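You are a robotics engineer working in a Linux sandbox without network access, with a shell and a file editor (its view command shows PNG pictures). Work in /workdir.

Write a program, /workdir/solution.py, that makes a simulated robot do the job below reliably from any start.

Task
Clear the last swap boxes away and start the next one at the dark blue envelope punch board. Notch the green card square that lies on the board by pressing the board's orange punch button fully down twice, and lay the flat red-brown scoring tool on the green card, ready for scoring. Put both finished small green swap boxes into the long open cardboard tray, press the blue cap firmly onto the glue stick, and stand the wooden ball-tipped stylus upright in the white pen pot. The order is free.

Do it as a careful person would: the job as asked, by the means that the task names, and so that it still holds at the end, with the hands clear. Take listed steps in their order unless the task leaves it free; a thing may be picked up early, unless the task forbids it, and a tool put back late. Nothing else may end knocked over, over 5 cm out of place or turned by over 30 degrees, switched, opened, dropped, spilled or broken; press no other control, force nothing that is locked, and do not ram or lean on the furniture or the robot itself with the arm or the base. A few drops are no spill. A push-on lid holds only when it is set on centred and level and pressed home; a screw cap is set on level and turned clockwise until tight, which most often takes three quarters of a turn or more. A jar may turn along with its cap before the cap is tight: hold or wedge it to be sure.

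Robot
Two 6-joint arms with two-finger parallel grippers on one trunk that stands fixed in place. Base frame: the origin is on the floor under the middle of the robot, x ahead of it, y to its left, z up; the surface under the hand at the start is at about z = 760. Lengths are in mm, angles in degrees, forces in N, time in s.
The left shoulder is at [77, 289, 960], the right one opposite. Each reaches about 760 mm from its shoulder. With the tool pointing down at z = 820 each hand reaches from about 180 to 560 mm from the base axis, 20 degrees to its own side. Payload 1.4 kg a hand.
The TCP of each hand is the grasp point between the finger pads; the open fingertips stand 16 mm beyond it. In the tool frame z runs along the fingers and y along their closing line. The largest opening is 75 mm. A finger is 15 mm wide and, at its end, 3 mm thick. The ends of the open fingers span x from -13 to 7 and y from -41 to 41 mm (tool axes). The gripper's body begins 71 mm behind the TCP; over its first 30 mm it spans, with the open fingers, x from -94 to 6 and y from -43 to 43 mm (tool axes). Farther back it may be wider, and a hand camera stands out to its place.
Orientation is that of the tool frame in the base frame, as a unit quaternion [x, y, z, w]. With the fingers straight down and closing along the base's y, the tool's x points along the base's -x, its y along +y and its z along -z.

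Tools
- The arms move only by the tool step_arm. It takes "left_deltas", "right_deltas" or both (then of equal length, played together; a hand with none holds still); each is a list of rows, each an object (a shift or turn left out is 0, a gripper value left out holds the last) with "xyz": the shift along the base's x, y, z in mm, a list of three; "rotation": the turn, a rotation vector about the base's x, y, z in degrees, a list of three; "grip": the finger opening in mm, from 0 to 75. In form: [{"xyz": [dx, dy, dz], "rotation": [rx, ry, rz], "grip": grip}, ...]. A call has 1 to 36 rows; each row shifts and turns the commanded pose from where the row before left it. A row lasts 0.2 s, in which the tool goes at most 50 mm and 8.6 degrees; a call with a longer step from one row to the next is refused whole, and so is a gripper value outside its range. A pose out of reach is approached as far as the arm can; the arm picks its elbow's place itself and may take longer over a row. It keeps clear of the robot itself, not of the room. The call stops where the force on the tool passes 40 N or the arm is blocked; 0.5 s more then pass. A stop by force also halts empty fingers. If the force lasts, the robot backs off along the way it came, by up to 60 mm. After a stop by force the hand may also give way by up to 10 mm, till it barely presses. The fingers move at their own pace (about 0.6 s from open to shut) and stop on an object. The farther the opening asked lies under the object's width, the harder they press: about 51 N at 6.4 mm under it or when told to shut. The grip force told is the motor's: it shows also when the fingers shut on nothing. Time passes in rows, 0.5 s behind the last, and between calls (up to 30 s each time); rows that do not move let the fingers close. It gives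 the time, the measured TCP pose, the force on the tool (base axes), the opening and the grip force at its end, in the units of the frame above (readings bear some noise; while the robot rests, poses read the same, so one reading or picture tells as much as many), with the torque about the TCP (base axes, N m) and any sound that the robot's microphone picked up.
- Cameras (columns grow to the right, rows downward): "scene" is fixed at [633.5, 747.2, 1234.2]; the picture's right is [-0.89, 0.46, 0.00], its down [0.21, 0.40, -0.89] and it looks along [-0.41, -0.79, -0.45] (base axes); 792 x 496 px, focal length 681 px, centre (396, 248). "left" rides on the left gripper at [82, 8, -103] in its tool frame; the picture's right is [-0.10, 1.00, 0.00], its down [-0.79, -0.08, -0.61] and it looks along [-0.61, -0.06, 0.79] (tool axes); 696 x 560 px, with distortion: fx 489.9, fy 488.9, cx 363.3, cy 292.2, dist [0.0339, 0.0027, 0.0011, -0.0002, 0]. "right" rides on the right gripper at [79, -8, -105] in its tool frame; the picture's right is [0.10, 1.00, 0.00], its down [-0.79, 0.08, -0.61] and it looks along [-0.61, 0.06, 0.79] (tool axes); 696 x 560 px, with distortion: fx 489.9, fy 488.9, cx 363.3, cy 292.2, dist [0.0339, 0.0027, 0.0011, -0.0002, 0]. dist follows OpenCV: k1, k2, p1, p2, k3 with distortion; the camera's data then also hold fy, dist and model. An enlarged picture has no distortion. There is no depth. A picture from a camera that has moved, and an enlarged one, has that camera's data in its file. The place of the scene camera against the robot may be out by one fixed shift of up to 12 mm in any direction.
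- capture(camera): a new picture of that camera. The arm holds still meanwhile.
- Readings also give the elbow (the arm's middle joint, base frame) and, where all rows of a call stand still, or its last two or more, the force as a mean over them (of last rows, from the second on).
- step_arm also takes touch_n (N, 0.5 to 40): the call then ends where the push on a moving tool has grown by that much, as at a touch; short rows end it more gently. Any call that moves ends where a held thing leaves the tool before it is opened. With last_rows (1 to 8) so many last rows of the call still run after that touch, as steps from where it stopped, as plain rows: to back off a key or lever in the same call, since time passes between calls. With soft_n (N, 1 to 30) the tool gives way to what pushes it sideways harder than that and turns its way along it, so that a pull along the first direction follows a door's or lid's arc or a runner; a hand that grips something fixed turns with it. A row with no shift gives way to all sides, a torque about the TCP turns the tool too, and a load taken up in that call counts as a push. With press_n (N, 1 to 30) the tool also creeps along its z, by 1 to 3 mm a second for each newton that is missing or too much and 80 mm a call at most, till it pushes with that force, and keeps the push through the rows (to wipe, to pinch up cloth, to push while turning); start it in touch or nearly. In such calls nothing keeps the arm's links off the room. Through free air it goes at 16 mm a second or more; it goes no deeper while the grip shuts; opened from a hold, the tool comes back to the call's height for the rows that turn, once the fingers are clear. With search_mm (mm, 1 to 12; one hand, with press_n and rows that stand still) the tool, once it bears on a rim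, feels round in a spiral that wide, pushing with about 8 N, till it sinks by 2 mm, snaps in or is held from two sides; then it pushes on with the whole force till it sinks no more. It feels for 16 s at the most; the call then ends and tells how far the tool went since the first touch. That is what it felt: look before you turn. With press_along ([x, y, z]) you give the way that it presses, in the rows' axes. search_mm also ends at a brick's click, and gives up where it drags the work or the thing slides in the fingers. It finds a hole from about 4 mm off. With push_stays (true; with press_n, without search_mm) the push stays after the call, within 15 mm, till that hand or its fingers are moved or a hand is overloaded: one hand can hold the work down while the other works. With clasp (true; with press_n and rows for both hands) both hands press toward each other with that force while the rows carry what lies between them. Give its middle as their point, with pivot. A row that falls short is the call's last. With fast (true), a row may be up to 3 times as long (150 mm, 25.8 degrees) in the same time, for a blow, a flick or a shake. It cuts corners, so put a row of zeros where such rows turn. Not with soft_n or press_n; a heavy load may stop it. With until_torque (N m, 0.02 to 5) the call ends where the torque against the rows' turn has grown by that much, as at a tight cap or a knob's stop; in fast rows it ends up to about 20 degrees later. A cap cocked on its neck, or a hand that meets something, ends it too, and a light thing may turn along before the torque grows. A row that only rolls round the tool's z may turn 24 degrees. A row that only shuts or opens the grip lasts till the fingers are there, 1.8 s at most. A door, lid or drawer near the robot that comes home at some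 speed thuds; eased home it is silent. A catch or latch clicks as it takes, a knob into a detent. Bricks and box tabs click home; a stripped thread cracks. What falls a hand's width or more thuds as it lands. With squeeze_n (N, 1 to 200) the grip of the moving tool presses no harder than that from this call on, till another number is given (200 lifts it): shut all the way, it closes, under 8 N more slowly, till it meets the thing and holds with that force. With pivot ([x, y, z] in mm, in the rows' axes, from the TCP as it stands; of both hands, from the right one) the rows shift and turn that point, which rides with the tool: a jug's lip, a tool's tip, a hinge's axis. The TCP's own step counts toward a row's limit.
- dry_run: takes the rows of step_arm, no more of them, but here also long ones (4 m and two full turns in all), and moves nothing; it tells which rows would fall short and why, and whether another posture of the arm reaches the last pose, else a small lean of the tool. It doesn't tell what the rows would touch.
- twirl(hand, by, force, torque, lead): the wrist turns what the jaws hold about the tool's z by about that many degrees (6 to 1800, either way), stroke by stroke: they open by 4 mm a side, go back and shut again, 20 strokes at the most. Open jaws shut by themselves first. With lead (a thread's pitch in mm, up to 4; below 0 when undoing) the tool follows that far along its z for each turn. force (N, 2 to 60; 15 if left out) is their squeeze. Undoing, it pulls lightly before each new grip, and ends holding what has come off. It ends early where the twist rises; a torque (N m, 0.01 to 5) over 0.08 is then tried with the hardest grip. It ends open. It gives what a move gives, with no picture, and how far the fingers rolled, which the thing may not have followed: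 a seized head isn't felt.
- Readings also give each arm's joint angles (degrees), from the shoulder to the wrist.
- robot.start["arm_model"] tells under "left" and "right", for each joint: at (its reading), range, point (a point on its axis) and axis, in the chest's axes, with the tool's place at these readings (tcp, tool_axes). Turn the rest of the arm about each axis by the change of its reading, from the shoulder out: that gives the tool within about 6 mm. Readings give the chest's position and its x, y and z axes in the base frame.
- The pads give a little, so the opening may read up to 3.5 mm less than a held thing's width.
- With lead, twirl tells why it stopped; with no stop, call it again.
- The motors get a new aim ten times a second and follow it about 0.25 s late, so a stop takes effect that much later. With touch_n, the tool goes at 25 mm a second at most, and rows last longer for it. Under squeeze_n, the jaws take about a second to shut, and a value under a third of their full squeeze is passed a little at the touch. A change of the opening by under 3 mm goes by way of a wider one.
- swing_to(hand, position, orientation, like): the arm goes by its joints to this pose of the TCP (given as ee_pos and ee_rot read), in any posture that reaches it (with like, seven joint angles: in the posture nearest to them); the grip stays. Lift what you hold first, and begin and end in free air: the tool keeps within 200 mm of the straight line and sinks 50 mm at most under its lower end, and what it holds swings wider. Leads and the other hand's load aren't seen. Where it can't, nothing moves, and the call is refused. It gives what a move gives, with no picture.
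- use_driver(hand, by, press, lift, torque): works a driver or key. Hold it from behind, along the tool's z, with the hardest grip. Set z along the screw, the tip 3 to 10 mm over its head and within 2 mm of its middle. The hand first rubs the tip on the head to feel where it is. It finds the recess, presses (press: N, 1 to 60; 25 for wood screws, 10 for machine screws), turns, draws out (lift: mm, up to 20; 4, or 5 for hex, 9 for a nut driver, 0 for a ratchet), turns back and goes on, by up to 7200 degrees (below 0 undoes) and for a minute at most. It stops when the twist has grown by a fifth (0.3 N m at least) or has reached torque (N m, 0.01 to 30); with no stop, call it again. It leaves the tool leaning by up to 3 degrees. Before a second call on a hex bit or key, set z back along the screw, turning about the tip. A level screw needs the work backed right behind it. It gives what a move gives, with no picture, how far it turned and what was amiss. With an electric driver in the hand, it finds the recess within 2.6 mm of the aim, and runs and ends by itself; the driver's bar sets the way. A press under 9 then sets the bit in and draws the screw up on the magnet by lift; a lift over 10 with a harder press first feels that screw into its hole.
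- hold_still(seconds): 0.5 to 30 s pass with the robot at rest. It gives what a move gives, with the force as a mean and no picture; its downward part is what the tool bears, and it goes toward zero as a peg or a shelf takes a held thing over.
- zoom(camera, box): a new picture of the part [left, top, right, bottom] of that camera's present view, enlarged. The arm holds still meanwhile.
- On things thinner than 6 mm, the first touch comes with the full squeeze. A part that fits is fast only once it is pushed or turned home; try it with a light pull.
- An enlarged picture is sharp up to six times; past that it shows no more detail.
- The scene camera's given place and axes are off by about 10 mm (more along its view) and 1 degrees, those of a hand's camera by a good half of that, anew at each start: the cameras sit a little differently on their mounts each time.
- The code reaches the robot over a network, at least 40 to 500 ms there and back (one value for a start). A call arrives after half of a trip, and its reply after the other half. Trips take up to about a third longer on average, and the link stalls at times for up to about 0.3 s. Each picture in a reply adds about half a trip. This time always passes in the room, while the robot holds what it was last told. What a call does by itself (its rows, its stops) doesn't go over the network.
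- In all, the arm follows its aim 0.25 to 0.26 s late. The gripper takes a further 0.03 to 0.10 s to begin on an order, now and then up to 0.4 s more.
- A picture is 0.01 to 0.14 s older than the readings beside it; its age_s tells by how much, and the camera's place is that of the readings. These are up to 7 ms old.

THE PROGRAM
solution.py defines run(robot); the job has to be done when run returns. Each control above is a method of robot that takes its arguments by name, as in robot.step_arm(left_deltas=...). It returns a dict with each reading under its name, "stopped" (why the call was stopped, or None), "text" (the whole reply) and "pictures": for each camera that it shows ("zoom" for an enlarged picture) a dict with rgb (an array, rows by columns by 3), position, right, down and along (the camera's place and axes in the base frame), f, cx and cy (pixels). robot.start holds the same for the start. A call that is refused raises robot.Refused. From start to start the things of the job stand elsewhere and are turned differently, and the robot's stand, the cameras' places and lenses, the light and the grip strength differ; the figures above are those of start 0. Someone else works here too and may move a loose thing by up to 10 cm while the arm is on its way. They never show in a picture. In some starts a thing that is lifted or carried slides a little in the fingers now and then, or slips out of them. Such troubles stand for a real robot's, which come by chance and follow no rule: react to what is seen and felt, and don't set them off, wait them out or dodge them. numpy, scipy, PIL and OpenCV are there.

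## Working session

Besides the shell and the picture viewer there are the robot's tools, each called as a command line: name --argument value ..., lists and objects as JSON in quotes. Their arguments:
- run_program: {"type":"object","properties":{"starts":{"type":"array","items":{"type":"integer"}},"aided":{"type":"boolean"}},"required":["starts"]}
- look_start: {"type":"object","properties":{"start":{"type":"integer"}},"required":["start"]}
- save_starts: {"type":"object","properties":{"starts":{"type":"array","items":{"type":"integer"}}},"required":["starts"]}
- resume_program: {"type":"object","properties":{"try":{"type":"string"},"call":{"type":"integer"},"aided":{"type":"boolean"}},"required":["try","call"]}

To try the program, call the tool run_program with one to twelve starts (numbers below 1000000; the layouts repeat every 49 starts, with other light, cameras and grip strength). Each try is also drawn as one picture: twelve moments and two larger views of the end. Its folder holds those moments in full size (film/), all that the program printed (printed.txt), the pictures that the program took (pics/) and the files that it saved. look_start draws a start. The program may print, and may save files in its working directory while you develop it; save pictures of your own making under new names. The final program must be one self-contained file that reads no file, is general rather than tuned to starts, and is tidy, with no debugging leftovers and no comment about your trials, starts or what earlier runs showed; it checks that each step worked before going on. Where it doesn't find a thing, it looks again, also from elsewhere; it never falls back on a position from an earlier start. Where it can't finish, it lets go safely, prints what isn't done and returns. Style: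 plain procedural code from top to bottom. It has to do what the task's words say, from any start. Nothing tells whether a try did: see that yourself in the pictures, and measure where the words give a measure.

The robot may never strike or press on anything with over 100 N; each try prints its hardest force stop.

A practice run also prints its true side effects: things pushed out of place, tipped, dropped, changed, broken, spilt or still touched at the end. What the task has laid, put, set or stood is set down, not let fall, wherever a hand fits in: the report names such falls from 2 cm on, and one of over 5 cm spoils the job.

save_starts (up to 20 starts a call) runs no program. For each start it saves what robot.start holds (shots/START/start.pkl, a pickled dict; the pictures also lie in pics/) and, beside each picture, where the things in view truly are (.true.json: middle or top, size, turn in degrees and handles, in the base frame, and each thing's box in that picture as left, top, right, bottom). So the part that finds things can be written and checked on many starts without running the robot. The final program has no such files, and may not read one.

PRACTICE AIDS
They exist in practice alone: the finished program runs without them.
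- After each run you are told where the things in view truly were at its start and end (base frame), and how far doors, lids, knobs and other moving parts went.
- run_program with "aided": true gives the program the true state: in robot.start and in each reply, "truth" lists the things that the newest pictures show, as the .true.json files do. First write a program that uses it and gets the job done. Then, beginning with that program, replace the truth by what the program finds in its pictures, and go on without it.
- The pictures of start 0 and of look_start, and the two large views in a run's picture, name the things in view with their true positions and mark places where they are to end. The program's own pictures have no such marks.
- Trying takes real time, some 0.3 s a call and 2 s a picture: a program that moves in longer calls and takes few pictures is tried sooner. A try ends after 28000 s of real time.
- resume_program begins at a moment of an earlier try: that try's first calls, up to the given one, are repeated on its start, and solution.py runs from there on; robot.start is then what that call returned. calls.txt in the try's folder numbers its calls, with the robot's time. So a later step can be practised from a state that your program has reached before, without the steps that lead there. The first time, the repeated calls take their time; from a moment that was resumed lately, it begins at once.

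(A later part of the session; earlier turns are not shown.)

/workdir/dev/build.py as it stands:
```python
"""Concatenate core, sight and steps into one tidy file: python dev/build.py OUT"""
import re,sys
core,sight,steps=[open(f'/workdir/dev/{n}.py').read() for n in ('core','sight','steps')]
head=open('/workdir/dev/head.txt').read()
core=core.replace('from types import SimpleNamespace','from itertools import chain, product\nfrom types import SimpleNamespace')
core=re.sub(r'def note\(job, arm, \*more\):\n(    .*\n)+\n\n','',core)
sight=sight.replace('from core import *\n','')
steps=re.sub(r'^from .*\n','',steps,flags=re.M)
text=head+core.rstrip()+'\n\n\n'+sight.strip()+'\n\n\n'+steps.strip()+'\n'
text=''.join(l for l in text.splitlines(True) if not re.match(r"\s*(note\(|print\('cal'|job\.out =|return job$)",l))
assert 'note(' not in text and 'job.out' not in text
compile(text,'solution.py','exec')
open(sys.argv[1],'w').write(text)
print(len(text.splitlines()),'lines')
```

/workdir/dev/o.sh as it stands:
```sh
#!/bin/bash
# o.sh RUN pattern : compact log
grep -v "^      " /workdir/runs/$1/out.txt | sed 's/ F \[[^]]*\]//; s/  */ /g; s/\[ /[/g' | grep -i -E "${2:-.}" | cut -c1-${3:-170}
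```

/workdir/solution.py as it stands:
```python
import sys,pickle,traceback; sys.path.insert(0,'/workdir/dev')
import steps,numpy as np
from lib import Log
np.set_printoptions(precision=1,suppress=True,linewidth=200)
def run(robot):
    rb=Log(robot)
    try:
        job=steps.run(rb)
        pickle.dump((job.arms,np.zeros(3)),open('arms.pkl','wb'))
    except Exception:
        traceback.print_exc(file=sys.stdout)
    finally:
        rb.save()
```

```bash
cd /workdir; ls; ls dev
```

```text
dev
ds
pics
runs
shots
solution.py
start0
view
__pycache__
abs.pkl
aided.py
ba.py
ba2.py
ba_an.py
build.py
calls201.pkl
colours.py
core.py
core_c10.py
core_c3.py
core_c5.py
core_c6.py
core_c7.py
core_c9b.py
core_old.py
data.py
final.py
fitmodel.py
head.txt
lib.py
load.py
mkclut.py
mkds.py
mkjob.py
montage.py
o.sh
pics.py
pnp.py
replay.pkl
replay.py
show.py
sight.py
sight_c10.py
sight_c4.py
sight_c5.py
sight_c6.py
sight_c7.py
sight_c9b.py
steps.py
steps_c10.py
steps_c3.py
steps_c5.py
steps_c6.py
steps_c7.py
steps_c9a.py
steps_c9b.py
sv
t_abs.py
t_abs2.py
t_axis.py
t_c2.py
t_c3.py
t_cal.py
t_calres.py
t_calway.py
t_cap.py
t_card.py
t_card0.py
t_clut.py
t_cov.py
t_dry.py
t_dry2.py
t_fr.py
t_fr2.py
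t_hand.py
t_hover.py
t_kp.py
t_lead.py
t_lean.py
t_lev.py
t_marg.py
t_marg2.py
t_match.py
t_move.py
t_peck.py
t_perch.py
t_perch2.py
t_plan.py
t_pot.py
t_pot2.py
t_push.py
t_room.py
t_single.py
t_stick.py
t_stock.py
t_sty.py
t_tip.py
t_truth.py
t_truth2.py
truth.py
vw.py
wrapper.py
x_201.py
x_peck.py
x_sty.py
```

```bash
cd /workdir; for s in 304 330; do echo == $s; bash dev/o.sh 061_start$s "box|TROUBLE" 200 | head -24; done; for s in 328 298 313; do echo == $s; bash dev/o.sh 061_start$s "TROUBLE" 220 | head; done
```

```text
== 304
162 l sighted first box [551.5 217.5 764. ] [1.5 0. 0. ] 0 0.71 [548.9 216.8 847.6] o 52.5 
170 l at first box 1.1879595977869712 [550.3 215.2 786.9] o 52.5 
173 l shut first box [-2. 0. 21.7 0. 0. 0. 0. 52. -0. ] [551.6 214.7 784.5] o 0.1 
173 l TROUBLE move_thing ['first box'] the fingers missed the first box [551.6 214.7 784.5] o 0.1 
180 l sighted first box [620. 179. 764.] [68.5 -38.5 0. ] 9 0.46 [533.1 219.7 843. ] o 70.2 
183 l sighted first box [618.5 179.5 764. ] [-1.5 0.5 0. ] -2 0.57 [498.6 212.3 963.2] o 74.9 
186 l sighted first box [617. 180.5 764. ] [-1.5 1. 0. ] 2 0.65 [584.2 175.5 851.4] o 70.1 
198 l at first box 0.13954995733718079 [610.8 179. 788. ] o 70.1 
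199 l shut first box [0. 6. 23.9 270. 28. 0. 0. 70. -0. ] [610.5 180.6 783.9] o 53.1 
222 l sighted first box [353.4 341.8 764. ] [2. -1.5 -0.7] -0 0.70 [302.2 342.6 999.6] o 74.6 
227 l sighted second box [551.5 126.5 764. ] [1.5 -0.5 0. ] 0 0.72 [555.1 123.7 850.8] o 52.0 
236 l at second box 0.7064498644591595 [552. 123.6 786.4] o 52.0 
238 l shut second box [-2. 0. 21.7 0. 0. 0. 0. 52. -0. ] [552.1 123. 786.3] o 35.0 
260 l sighted second box [268.4 373.9 764. ] [0.5 -2. -5.5] -0 0.70 [218.1 365.3 1002.8] o 74.7 
== 330
164 l sighted first box [550. 163.5 764. ] [0.5 1. 0. ] 0 0.67 [531.6 164.1 851. ] o 70.0 
176 l at first box -1.730526489298427 [544.2 163.5 785.7] o 70.0 
180 l shut first box [0. 4.4 23.5 270. 16. 0. 0. 70. -0. ] [543.8 162.3 785.3] o 0.0 
180 l TROUBLE move_thing ['first box'] the fingers missed the first box [543.8 162.3 785.3] o 0.0 
186 l sighted first box [604.5 121. 764. ] [54.5 -42.5 0. ] 0 0.47 [545.4 160.2 849.2] o 67.5 
191 l sighted first box [604. 120.5 764. ] [-0.5 -0.5 0. ] 0 0.55 [490.2 164.8 960.3] o 74.8 
194 l sighted first box [604. 121.5 764. ] [0. 1. 0.] 0 0.61 [564.4 121.4 843.8] o 70.5 
203 l at first box 0.8473727982434411 [597.3 122.1 788.7] o 70.5 
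205 l shut first box [0. 6.5 23.8 270. 32. 0. 0. 70. -0. ] [596.5 121.9 786.1] o 52.7 
227 l sighted first box [332.2 250.4 764. ] [-1.5 -0.5 -0.6] 3 0.66 [284.5 265.7 996.1] o 75.0 
231 l sighted second box [548.5 73. 764. ] [0.5 0. 0. ] 0 0.66 [517.8 72.8 848.1] o 70.5 
241 l at second box 0.43693834113128105 [543.4 74.5 788.3] o 70.5 
243 l shut second box [0. 5.5 23.8 270. 24. 0. 0. 70. -0. ] [543.1 74. 786.1] o 52.8 
266 l sighted second box [264.3 309.1 764. ] [-2. -2. -2.] 0 0.62 [219. 315.3 1002.2] o 74.8 
== 328
486 r TROUBLE move_thing ['tool'] the arm fell short of its aim [195.3 -207.1 850. ] o 17.8 
548 r TROUBLE move_thing ['tool'] stopped in row 10 (right hand): the held thing left the tool; the commanded pose is now the measured one [283. -166. 920.5] o 0.9 stopped in row 10 (right hand): the held thing left the 
== 298
390 r TROUBLE move_thing ['stylus'] stopped in row 13 (right hand): the held thing left the tool; the commanded pose is now the measured one [381.7 -68.7 993.3] o 0.0 stopped in row 13 (right hand): the held thing left t
== 313
407 l TROUBLE move_thing ['tool'] the arm fell short of its aim [263.3 -145.2 777.6] o 34.2 
```

```bash
cd /workdir; python dev/build.py solution.py; wc solution.py; sed -n 1,520p solution.py
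```

```text
1535 lines
 1535  9539 73754 solution.py
"""Swap-box craft table: notch the card, lay out the scoring tool, and clear boxes, glue stick and stylus away.

The arms' readings are first calibrated on the green card. The hand cameras then survey the table, and each chore is
planned, done and looked at again; what has not worked is tried anew.
"""
from contextlib import suppress
from itertools import chain, product
from types import SimpleNamespace

import cv2
import numpy as np
from scipy.optimize import least_squares
from scipy.spatial.transform import Rotation

TABLE = 760.0
CARD_TOP, CARD_SIDE = TABLE + 8.7, 104.35
HANDS = ("left", "right")
JOINTS = [0, 1, 3, 4, 5, 6]
UP = np.array([0.0, 0.0, 1.0])
EMPTY = np.zeros((0, 4))


class Trouble(Exception):
    """A step did not work."""


# ---------------------------------------------------------------- geometry

def turn(rotvec):
    return Rotation.from_rotvec(rotvec, degrees=True).as_matrix()


def rotvec(matrix):
    return Rotation.from_matrix(matrix).as_rotvec(degrees=True)


def heading(yaw):
    a = np.radians(yaw)
    return np.stack([np.cos(a), np.sin(a), 0 * a], -1)


def bearing(vector):
    return np.degrees(np.arctan2(vector[..., 1], vector[..., 0]))


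def wrap(angle, period=360.0):
    return (angle + period / 2) % period - period / 2


def attitude(yaw, tilt, roll=0.0):
    """Tool axes with the fingers leaning by tilt from straight down toward yaw, and by roll to the side of it."""
    angles = np.stack(np.broadcast_arrays(yaw, roll, 180.0 - tilt), -1)
    return Rotation.from_euler("ZXY", angles.reshape(-1, 3), degrees=True).as_matrix().reshape(angles.shape + (3,))


def apply(matrix, vector):
    return np.einsum("...ij,...j->...i", matrix, vector)


def combinations(*values):
    return [grid.ravel() for grid in np.meshgrid(*values)]


def circle(radius, z, count=36):
    return radius * heading(np.arange(count) * 360 / count) + z * UP


def rectangle(length, width, z, step=1000.0):
    """Points round a level rectangle: its corners, and more at about that step."""
    corners = np.array([(1, 1, 1), (-1, 1, 1), (-1, -1, 1), (1, -1, 1), (1, 1, 1)]) * [length / 2, width / 2, z]
    return np.vstack([np.linspace(a, b, int(np.linalg.norm(b - a) / step) + 1, endpoint=False) for a, b in zip(corners, corners[1:])])


# ---------------------------------------------------------------- arm model

def make_arm(start, hand):
    model, chest = start["arm_model"][hand], np.array(start["chest position"])
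    axes = np.array(model["axis"])[JOINTS]
    arm = SimpleNamespace(
        hand=hand, zero=np.array(model["at"])[JOINTS], limits=np.array(model["range"])[JOINTS],
        points=np.array(model["point"])[JOINTS] + chest, axes=axes / np.linalg.norm(axes, axis=1)[:, None],
        tcp=np.array(model["tcp"]) + chest, tool=Rotation.from_matrix(np.array(model["tool_axes"]).T).as_matrix(),
        offsets=np.zeros(6), mount=np.zeros(6), foot=np.zeros(6), slack=np.zeros(6), lead=np.zeros(6), load=EMPTY,
        parked=None)
    place, axes = read_pose(start, hand)
    picture = start["pictures"][hand]
    arm.eye = axes.T @ (picture["position"] - place)
    arm.eye_axes = axes.T @ picture_axes(picture)
    arm.lens, arm.size = picture_lens(picture), np.array(picture["rgb"].shape[1::-1])
    return arm


SAG = np.array([0, 0.0008, 0.0015, 0.006, 0.006, 0])
BACKLASH = np.array([0.15, 0, 0, 0.05, 0.05, 0.04])
STIFFNESS = np.array([80.0, 80.0, 80.0, 10.0, 10.0, 10.0])
FRICTION = np.array([0.18, 0.6, 0.45, 0.32, 0.32, 0.35]) + BACKLASH
MOST_LEAD = np.array([0.4, 1.0, 0.9, 0.5, 0.5, 0.5])


def forward(arm, q):
    """TCP, tool axes, joint points and joint axes for joint angles q (one set or many)."""
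    rot, shift, points, axes = np.broadcast_to(np.eye(3), q.shape[:-1] + (3, 3)), 0.0, [], []
    for j in range(6):
        points.append(rot @ arm.points[j] + shift)
        axes.append(rot @ arm.axes[j])
        rot = rot @ turn((q[..., j:j + 1] - arm.zero[j]) * arm.axes[j])
        shift = points[j] - rot @ arm.points[j]
    return rot @ arm.tcp + shift, rot @ arm.tool, np.stack(points, -2), np.stack(axes, -2)


def inverse(arm, place, axes, seed=None):
    """Joint angles for tool poses, and how far they fall short."""
    if seed is None:
        out = bearing(place - apply(axes, np.array([44.0, 0, 167])) - arm.points[0])
        roll = wrap(bearing(axes[..., 1]) - 90 - out)
        sign = arm.axes[0][2]
        seed = np.stack(np.broadcast_arrays(sign * out, 30.0, 80.0, 50.0, 90.0, -sign * roll), -1)
    q = np.clip(seed, *arm.limits.T)
    for _ in range(16):
        tcp, tool, points, pivots = forward(arm, q)
        miss = np.concatenate([place - tcp, 3 * rotvec(axes @ np.swapaxes(tool, -1, -2))], -1)
        rate = np.concatenate([np.radians(np.cross(pivots, tcp[..., None, :] - points)), 3 * pivots], -1)
        step = np.linalg.solve(rate @ np.swapaxes(rate, -1, -2) + 0.01 * np.eye(6), apply(rate, miss)[..., None])[..., 0]
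        q = np.clip(q + step / np.maximum(1, np.abs(step).max(-1, keepdims=True) / 20), *arm.limits.T)
        if np.abs(step).max() < 0.001:
            break
    return q, np.linalg.norm(miss, axis=-1)


def joint_errors(arm, q):
    """True minus read joint angles: the calibrated offsets and the wrist's sag under the hand."""
    tcp, tool, points, axes = forward(arm, q)
    lever = np.cross((tcp + apply(tool, np.array([-40.0, 0, -110])))[..., None, :] - points, -UP)
    return arm.offsets + SAG * (lever * axes).sum(-1)


def read_pose(readings, hand):
    return np.array(readings[hand + "_ee_pos"]), Rotation.from_quat(readings[hand + "_ee_rot"]).as_matrix()


def read_joints(readings, hand):
    return np.array(readings[hand + "_joint angles"])[JOINTS]


def corrected(arm, q, slack, place, axes):
    """Where a frame that rides on the hand, read at this place with these axes, truly is."""
    read_tcp, read_tool = forward(arm, q)[:2]
    tcp, tool = forward(arm, q - slack + joint_errors(arm, q))[:2]
    change, lean = tool @ np.swapaxes(read_tool, -1, -2), turn(arm.foot[3:])
    return arm.points[0] + arm.foot[:3] + (tcp + apply(change, place - read_tcp) - arm.points[0]) @ lean.T, lean @ change @ axes


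def true_pose(arm, q):
    return corrected(arm, q, 0.0, *forward(arm, q)[:2])


def hand_pose(job, arm):
    return corrected(arm, read_joints(job.now, arm.hand), arm.slack, *read_pose(job.now, arm.hand))


def joints_now(job, arm):
    return inverse(arm, *read_pose(job.now, arm.hand), read_joints(job.now, arm.hand))[0] - arm.slack


def joints_for(arm, place, axes, seed=None):
    """Readings at which the hand is truly at this pose, and how far that falls short."""
    lean = turn(arm.foot[3:])
    place, axes = arm.points[0] + (place - arm.points[0] - arm.foot[:3]) @ lean, lean.T @ axes
    q = inverse(arm, place, axes, seed)[0]
    errors = joint_errors(arm, q)
    shifted = SimpleNamespace(**{**vars(arm), "limits": arm.limits + arm.offsets[:, None]})
    q, short = inverse(shifted, place, axes, q)
    return q - errors, short


# ---------------------------------------------------------------- room for the hand

BODY = np.array([(x, y, -88, 25) for x in (-14, -44, -74) for y in (-24, 24)]
                + [(-44, 0, -135, 40), (-44, 0, -190, 55), (25, 0, -120, 12), (55, 0, -118, 14), (88, 0, -114, 27)], float)
FINGER_BALLS = np.array([(-3, 2, 7, 6), (-4, 3, -7, 9), (-17, 3, -8, 7), (-9, 5, -25, 13), (-29, 5, -26, 10),
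                         (-5, 8, -46, 13), (-28, 8, -46, 16), (-51, 8, -47, 11),
                         (-5, 12, -62, 13), (-35, 12, -62, 13), (-66, 12, -60, 14), (-88, 10, -60, 11)], float)
STAND, MAST = np.array([153.0, 420.0, 847.0]), (0.0, 0.0, 40.0, 2000.0)
STAND_BALLS = np.array([(x, side * y, z, radius) for side in (-1, 1) for x, y, z, radius in (
    (-76, 31, -53, 46), (-3, 51, -68, 27), (-3, 30, -18, 27), (101, 0, -118, 21), (-44, 0, -135, 65))], float)
KEEP_OFF = np.array([[0, 0, 38, 0, 10, 0], [0, 0, 8, 0, 10, 0]])
HOVER = 60.0
RIMS = {"tray": (rectangle(197, 127, 28, 10), 2), "pot": (circle(39, 98, 24), 2)}
BULKS = {"tray": RIMS["tray"], "pot": ([108 * UP], 42), "stick": ([88 * UP], 14), "cap": ([29 * UP], 14),
         "box": (rectangle(36, 18, 20), 12), "button": ([22 * UP], 24), "card": ([6 * UP], 90),
         "tool": (np.linspace((-48, 0, 6), (48, 0, 6), 7), 9), "stylus": (np.linspace((-50, 0, 9), (50, 0, 9), 9), 5)}


def kind_of(name):
    return name.split()[-1]


def obstacles(job, arm, at):
    """What is in the hand's way, as upright cylinders: x, y, radius, top.

    Of the thing at which it is to work only a rim counts, nor does the board under it; the other arm will have made room.
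    """
    posts = [MAST] + [(*one.points[0][:2], 55.0, 1010.0) for one in job.arms.values()] + job.clutter
    on_board = at and job.things[at].place[2] > CARD_TOP - 2
    for name, thing in job.things.items():
        tops, radius = RIMS.get(name, ([], 0)) if name == at or name == "card" and on_board else BULKS[kind_of(name)]
        posts += [(x, y, radius, z) for x, y, z in placed(np.reshape(tops, (-1, 3)), thing)]
    if not at:
        place, axes, points, _ = forward(other_arm(job, arm), read_joints(job.now, other_arm(job, arm).hand))
        parts = np.vstack([np.linspace(points[2], points[3], 5), place + BODY[:, :3] @ axes.T, place])
        posts += [(x, y, 50.0, 2000.0) for x, y, _ in parts]
    return np.array(posts)


def other_arm(job, arm):
    return job.arms["left" if arm.hand == "right" else "right"]


def nearest_arm(job, thing):
    return min(job.arms.values(), key=lambda arm: np.linalg.norm(thing.place - arm.points[0]))


def placed(points, thing):
    return thing.place + points @ turn(thing.yaw * UP).T


def clearance(job, arm, places, axes, opening, at=None):
    """How far the hand and its load stay from the table and the known things.

    Where it works at a thing, that thing does not count, and the fingers may touch the table.
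    """
    load = EMPTY if at else arm.load
    balls = np.vstack([BODY, FINGER_BALLS, FINGER_BALLS * [1, -1, 1, 1], load])
    slides = np.repeat([0, 0.5, -0.5, 0], [len(BODY), len(FINGER_BALLS), len(FINGER_BALLS), len(load)])
    middles = places[:, None] + np.einsum("nij,bj->nbi", axes, balls[:, :3])
    middles += slides[:, None] * (np.reshape(opening, (-1, 1)) * axes[:, :, 1])[:, None]
    gaps = np.full(middles.shape[:2], np.inf)
    xs, ys, zs = np.moveaxis(middles, -1, 0).copy()
    posts = obstacles(job, arm, at)
    beyond = np.maximum(middles.min((0, 1))[:2] - posts[:, :2], posts[:, :2] - middles.max((0, 1))[:2]).max(1)
    for x, y, radius, top in posts[beyond < posts[:, 2] + 60]:
        near = (np.abs(xs - x) < radius + 90) & (np.abs(ys - y) < radius + 90) & (zs < top + 90)
        aside, above = np.hypot(xs[near] - x, ys[near] - y) - radius, zs[near] - top
        gaps[near] = np.minimum(gaps[near], np.hypot(aside.clip(0), above.clip(0)) + np.maximum(aside, above).clip(None, 0))
    low = len(BODY) if at else len(balls)
    gaps[:, :low] = np.minimum(gaps[:, :low], middles[:, :low, 2] - TABLE - 5)
    return (gaps - balls[:, 3]).min(1)


def off_stand(arm, q):
    """How far the hand is from where the robot halts it before its own stand."""
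    places, axes = forward(arm, q)[:2]
    middles = places[:, None] + np.einsum("nij,bj->nbi", axes, STAND_BALLS[:, :3])
    return (np.linalg.norm(np.maximum(np.abs(middles) - STAND, 0), axis=-1) - STAND_BALLS[:, 3]).min(1)


YAW, TILT, ROLL, ASIDE, OPENING, LIKING = range(3, 9)


def make_ways(place, yaw, tilt, roll, aside, opening, liking):
    """Ways to work at a thing, as rows: the TCP and attitude in its frame, a shift to the side, the opening, a liking."""
    return np.stack(np.broadcast_arrays(*np.moveaxis(place, -1, 0), yaw, tilt, roll, aside, opening, liking), -1)


def stance(thing, ways):
    place = placed(ways[..., :3] + ways[..., ASIDE, None] * heading(ways[..., YAW] + 90), thing)
    return place, attitude(thing.yaw + ways[..., YAW], ways[..., TILT], ways[..., ROLL])


def perch(place, axes, hover):
    """Above a place of work and drawn back from it, so that the hand camera has it in view."""
    return place + hover * UP - axes[..., 2] * [60, 60, 0]


def joint_room(arm, places, axes):
    """The joint readings for these poses, and how far they stay from the joints' ends and the robot's stand."""
    q, short = joints_for(arm, places, axes)
    spare = np.minimum(q - arm.limits[:, 0] - KEEP_OFF[0], arm.limits[:, 1] - q - KEEP_OFF[1]).min(1)
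    return q, np.minimum(np.where(short < 0.5, 1.5 * spare, -1), 1.5 * off_stand(arm, q) - 4)


def rate(job, arm, name, ways, hover):
    """Score ways to work at a thing by the room that they leave the hand and the joints; -inf where one will not do."""
    rows, back = np.unique(ways.reshape(-1, ways.shape[-1]).round(1), axis=0, return_inverse=True)
    places, axes = stance(job.things[name], rows)
    room, ease = np.minimum(clearance(job, arm, places, axes, rows[:, OPENING], name), 15), np.zeros(len(rows))
    for halts in (places + hover * UP, perch(places, axes, hover), places):
        live = np.flatnonzero(room > 1)
        if len(live):
            q, spare = joint_room(arm, halts[live], axes[live])
            room[live] = np.minimum(room[live], spare)
            ease[live] = -np.abs(q - [0, 0, 100, 0, 90, 0]) @ [0, 0, 0.03, 0, 0.05, 0.02]
    scores = np.where(room > 1, np.minimum(room, 5 + 0.4 * room) + ease - np.abs(rows[:, TILT:OPENING]) @ [0.06, 0.5, 0.35] + rows[:, LIKING], -np.inf)
    return scores[back.ravel()].reshape(ways.shape[:-1])


# ---------------------------------------------------------------- moving

def send(job, arm, rows, **options):
    before, arm.parked = read_joints(job.now, arm.hand), None
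    job.now = job.robot.step_arm(**{arm.hand + "_deltas": rows}, **options)
    arm.slack = np.clip(arm.slack + read_joints(job.now, arm.hand) - before, -BACKLASH, BACKLASH)
    job.heard += job.now["text"].partition("heard:")[2]
    return job.now["stopped"]


def drive(job, arm, aims, grip=None, rest=0, **options):
    """Command a list of joint angles, and keep track of how far the command leads the arm."""
    places, axes = forward(arm, np.vstack([joints_now(job, arm) + arm.lead, aims]))[:2]
    rows = []
    for shift, spin in zip(np.diff(places, axis=0), rotvec(axes[1:] @ np.swapaxes(axes[:-1], 1, 2))):
        parts = int(max(np.linalg.norm(shift) / 45, np.linalg.norm(spin) / 8)) + 1
        rows += [{"xyz": (shift / parts).tolist(), "rotation": (spin / parts).tolist()} for _ in range(parts)]
    if grip is not None:
        rows[0]["grip"] = float(grip)
    rows += [{}] * rest
    for first in range(0, len(rows), 36):
        stopped = send(job, arm, rows[first:first + 36], **options)
        if stopped or "out of reach" in job.now["text"] or "commanded pose is now" in job.now["text"]:
            arm.lead = np.zeros(6)
            raise Trouble(stopped or "the arm fell short of its aim")
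    arm.lead = aims[-1] - joints_now(job, arm)


def follow(job, arm, path, **options):
    """Drive freely through a list of joint readings, leading the command by what friction holds back.

    A lead that is left beyond what friction explains is an error of the reckoning, and is dropped.
    """
    lags = [np.clip(arm.lead, -FRICTION, FRICTION)]
    for step in np.diff(np.vstack([joints_now(job, arm), path]), axis=0):
        lags.append(np.clip(lags[-1] + 2 * step, -FRICTION, FRICTION))
    drive(job, arm, path + lags[1:], **options)
    arm.lead = np.clip(arm.lead, -MOST_LEAD, MOST_LEAD)


def push(job, arm, shift, pace=5.0, **options):
    """Shift the commanded pose, whether or not the hand can follow."""
    aim = joints_now(job, arm) + arm.lead
    place, axes = forward(arm, aim)[:2]
    count = int(np.linalg.norm(shift) / pace) + 1
    places = place + np.arange(1, count + 1)[:, None] / count * shift
    drive(job, arm, inverse(arm, places, np.tile(axes, (count, 1, 1)), np.tile(aim, (count, 1)))[0], **options)


def bear(job, arm, force, rows=4, **options):
    """Command the joints as far beyond where they stand as it takes to press with this force."""
    q = joints_now(job, arm)
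    tcp, _, points, axes = forward(arm, q)
    lead = np.degrees(np.cross(axes, tcp - points) @ force / 1000 / STIFFNESS)
    drive(job, arm, q + np.linspace(arm.lead, lead, rows + 1)[1:], **options)


def press(job, arm, force, rest):
    """Bear on something that is meant to resist, so that a stop of the call is no trouble."""
    with suppress(Trouble):
        bear(job, arm, force, rest=rest)


def set_grip(job, arm, opening, **options):
    aim = joints_now(job, arm) + arm.lead
    stopped = send(job, arm, [{"grip": float(opening)}, {}], **options)
    arm.lead = np.zeros(6) if stopped else aim - joints_now(job, arm)
    if stopped:
        raise Trouble(stopped)


def eased(count):
    """Shares of a way for count rows, with a gentle start and end."""
    speed = np.minimum(1, np.minimum(np.arange(1, count + 1), np.arange(count, 0, -1)) / 2.5)
    return np.cumsum(speed)[:, None] / speed.sum()


def row_count(length, pace):
    return int(np.ceil(length / pace + 1.6)) if length > 0.4 * pace else 1


def paced(arm, path, pace=32.0):
    """A path of joint readings, cut into rows of a length that the arm can follow."""
    places, axes = forward(arm, path)[:2]
    steps = np.maximum(np.linalg.norm(np.diff(places, axis=0), axis=1),
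                       5 * np.linalg.norm(rotvec(axes[1:] @ np.swapaxes(axes[:-1], 1, 2)), axis=1))
    way = np.r_[0, np.cumsum(steps + 1e-6)]
    shares = eased(row_count(way[-1], pace))[:, 0]
    return np.column_stack([np.interp(shares * way[-1], way, angles) for angles in path.T])


def swing(job, arm, place, axes, **options):
    """Go to a true pose by the joints, in an arc that is high enough to clear what stands on the table."""
    end, short = joints_for(arm, place, axes)
    if short > 2:
        raise Trouble("out of reach")
    start, share = joints_now(job, arm), np.linspace(0, 1, 41)[:, None]
    bounds = np.min([start, end, arm.limits[:, 0] + 8], 0), np.max([start, end, arm.limits[:, 1] - 8], 0)
    arc, opening = np.minimum(1, 5 * np.minimum(share, 1 - share)), max(job.now[arm.hand + "_opening"], options.get("grip", 0))
    best, most = None, -np.inf
    for rise, unfold in ((0, 0), (4, 0), (8, 0), (0, 12), (14, 0), (0, 25), (22, 0), (12, 25), (32, 0)):
        along = share if rise < 8 else np.clip(1.25 * share - 0.125, 0, 1)
        bulge = rise * np.array([0, -1, -0.3, 1, 0, 0]) + unfold * np.array([0, 0.6, -1, 0.4, 0, 0])
        path = np.clip(start + along * (end - start) + arc * bulge, *bounds)
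        room = np.minimum(clearance(job, arm, *true_pose(arm, path), opening), 3 * off_stand(arm, path) + 5)
        spare = (room - np.minimum(22, np.minimum(room[0] - 3 + 80 * share, room[-1] + 77 - 80 * share)[:, 0])).min()
        if spare > most + 1:
            best, most = path, spare
        if spare >= 0:
            break
    if most < -20:
        raise Trouble("there is no free way for the hand")
    follow(job, arm, paced(arm, best), **options)


def line(job, arm, place, axes=None, pace=20.0, **options):
    """Go to a true pose in a straight line."""
    here, now = hand_pose(job, arm)
    spin = np.zeros(3) if axes is None else rotvec(axes @ now.T)
    share = eased(row_count(max(np.linalg.norm(place - here), 5 * np.linalg.norm(spin)), pace))
    seed = np.tile(read_joints(job.now, arm.hand), (len(share), 1))
    path = joints_for(arm, here + share * (place - here), turn(share * spin) @ now, seed)[0]
    follow(job, arm, path, **options)


def lift(job, arm, height, **options):
    """Go straight up, leaning the fingers outward where the arm would else be stretched."""
    place, axes = hand_pose(job, arm)
    leans = turn(np.outer(np.arange(0, 25, 3), heading(bearing(place - arm.points[0]) - 90))) @ axes
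    q = joints_for(arm, np.tile(place + height * UP, (len(leans), 1)), leans)[0]
    line(job, arm, place + height * UP, leans[np.argmax(q[:, 2] > 44)], **options)


def sink(job, arm, place, beyond=0.0, step=4.0, stray=np.inf):
    """Go down to a true place, or up to so far beyond it, in short steps that make up for straying, till the hand bears on something.

    It also ends once it has strayed by more than a limit. Gives the height over the place at which it ends.
    """
    radius, place = np.linalg.norm((place - arm.points[0])[:2]), place - beyond * UP
    across = np.cross(UP, heading(bearing(place - arm.points[0]))) * arm.axes[0][2]
    miss, lag = place - hand_pose(job, arm)[0], 0.0
    for _ in range(40):
        borne, early = job.now[arm.hand + "_wrist_force"][2], -miss[2] > beyond + 3
        if miss[2] > -1.5 or lag > np.interp(borne, [3, 3.1, 6], [15, 5, 1]) + 3.5 * early:
            break
        stuck = np.sign(miss @ across) * FRICTION[0] - np.clip(arm.lead[0], -FRICTION[0], FRICTION[0])
        nudge = 0.6 * np.radians(stuck) * radius * across * (abs(miss @ across) > 0.0012 * radius)
        drop, before = min(-miss[2], step), miss[2]
        push(job, arm, np.r_[0.7 * miss[:2], -drop] + nudge, rest=1)
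        miss = place - hand_pose(job, arm)[0]
        lag = max(0.0, lag + drop - (miss[2] - before) - 0.5)
        if np.linalg.norm(miss[:2]) > stray:
            break
    return -miss[2] - beyond


def park(job, arm, outward=60.0):
    """Hold the hand high, in front of its shoulder and turned outward by that angle."""
    yaw = outward * np.sign(arm.points[0][1])
    if arm.parked != outward:
        swing(job, arm, arm.points[0] * [1, 1, 0] + 250 * heading(yaw) + 990 * UP, attitude(yaw, 0.0))
    arm.parked = outward


def take_turn(job, arm):
    """Clear the other arm out of the way of this one."""
    park(job, other_arm(job, arm))
    job.busy = arm
    return arm


# ---------------------------------------------------------------- pictures

def picture_axes(picture):
    return Rotation.from_matrix(np.column_stack([picture["right"], picture["down"], picture["along"]])).as_matrix()


def picture_lens(picture):
    return np.array([[picture["f"], 0, picture["cx"]], [0, picture.get("fy", picture["f"]), picture["cy"]], [0, 0, 1]])


def make_view(picture, arm, readings):
    """A picture without lens distortion, with its colours as logarithmic ratios."""
    lens, rgb = picture_lens(picture), np.ascontiguousarray(picture["rgb"])
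    if picture.get("dist") is not None:
        rgb = cv2.undistort(rgb, lens, np.array(picture["dist"], float))
    logs = np.log(cv2.GaussianBlur(rgb.astype(np.float32), (0, 0), 0.8) + 4)
    view = SimpleNamespace(rgb=rgb, lens=lens, light=logs[..., 1], red=logs[..., 0] - logs[..., 1],
                           blue=logs[..., 2] - logs[..., 1], arm=arm,
                           read=(np.array(picture["position"], float), picture_axes(picture)))
    view.place, view.axes = view.read
    view.free = np.pad(np.ones(np.subtract(rgb.shape[:2], 8), np.uint8), 4)
    if arm:
        view.q, view.slack = read_joints(readings, arm.hand), arm.slack
        view.opening, view.load = readings[arm.hand + "_opening"], arm.load
        locate_view(view)
    return view


FINGER = [np.array(part, float) for part in (
    [(4, -1, 19), (4, 4, 19), (-9, -1, 19), (-9, 4, 19), (8, -1, -8), (8, 8, -8), (-16, -1, -8), (-16, 8, -8)],
    [(8, -1, -8), (8, 8, -8), (-16, -1, -8), (-16, 8, -8), (9, -1, -72), (9, 26, -52), (9, 29, -72), (-50, -1, -72)])]
SPHERE = np.vstack([circle(np.sqrt(1 - z ** 2), z, 12) for z in (-0.95, -0.55, 0, 0.55, 0.95)])
RAIL = np.array([(x, y, z) for x in (-94, 9) for y in (-75, 75) for z in (-64, -100)], float)


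def hand_pixels(view, points, mount):
    """Where points given in the tool frame show in that hand's camera."""
    arm = view.arm
    eye = SimpleNamespace(lens=view.lens, place=arm.eye + arm.eye_axes @ mount[:3], axes=arm.eye_axes @ turn(mount[3:]))
    return project(eye, points)


def locate_view(view):
    """Give a hand camera's view its true place, and mark what the gripper and its load hide."""
    place, axes = corrected(view.arm, view.q, view.slack, *view.read)
    view.place, view.axes = place + axes @ view.arm.mount[:3], axes @ turn(view.arm.mount[3:])
    view.free = np.pad(np.ones(np.subtract(view.rgb.shape[:2], 12), np.uint8), 6)
    load = [np.vstack([ball[:3] + 1.1 * ball[3] * SPHERE for ball in view.load])] if len(view.load) else []
    for part in [(part + [0, view.opening / 2, 0]) * [1, side, 1] for part in FINGER for side in (-1, 1)] + [RAIL] + load:
        pixels = np.clip(hand_pixels(view, part, view.arm.mount), -2e4, 2e4).astype(np.int32)
        cv2.fillConvexPoly(view.free, cv2.convexHull(pixels), 0)
    view.free = cv2.erode(view.free, np.ones((7, 7), np.uint8))
```

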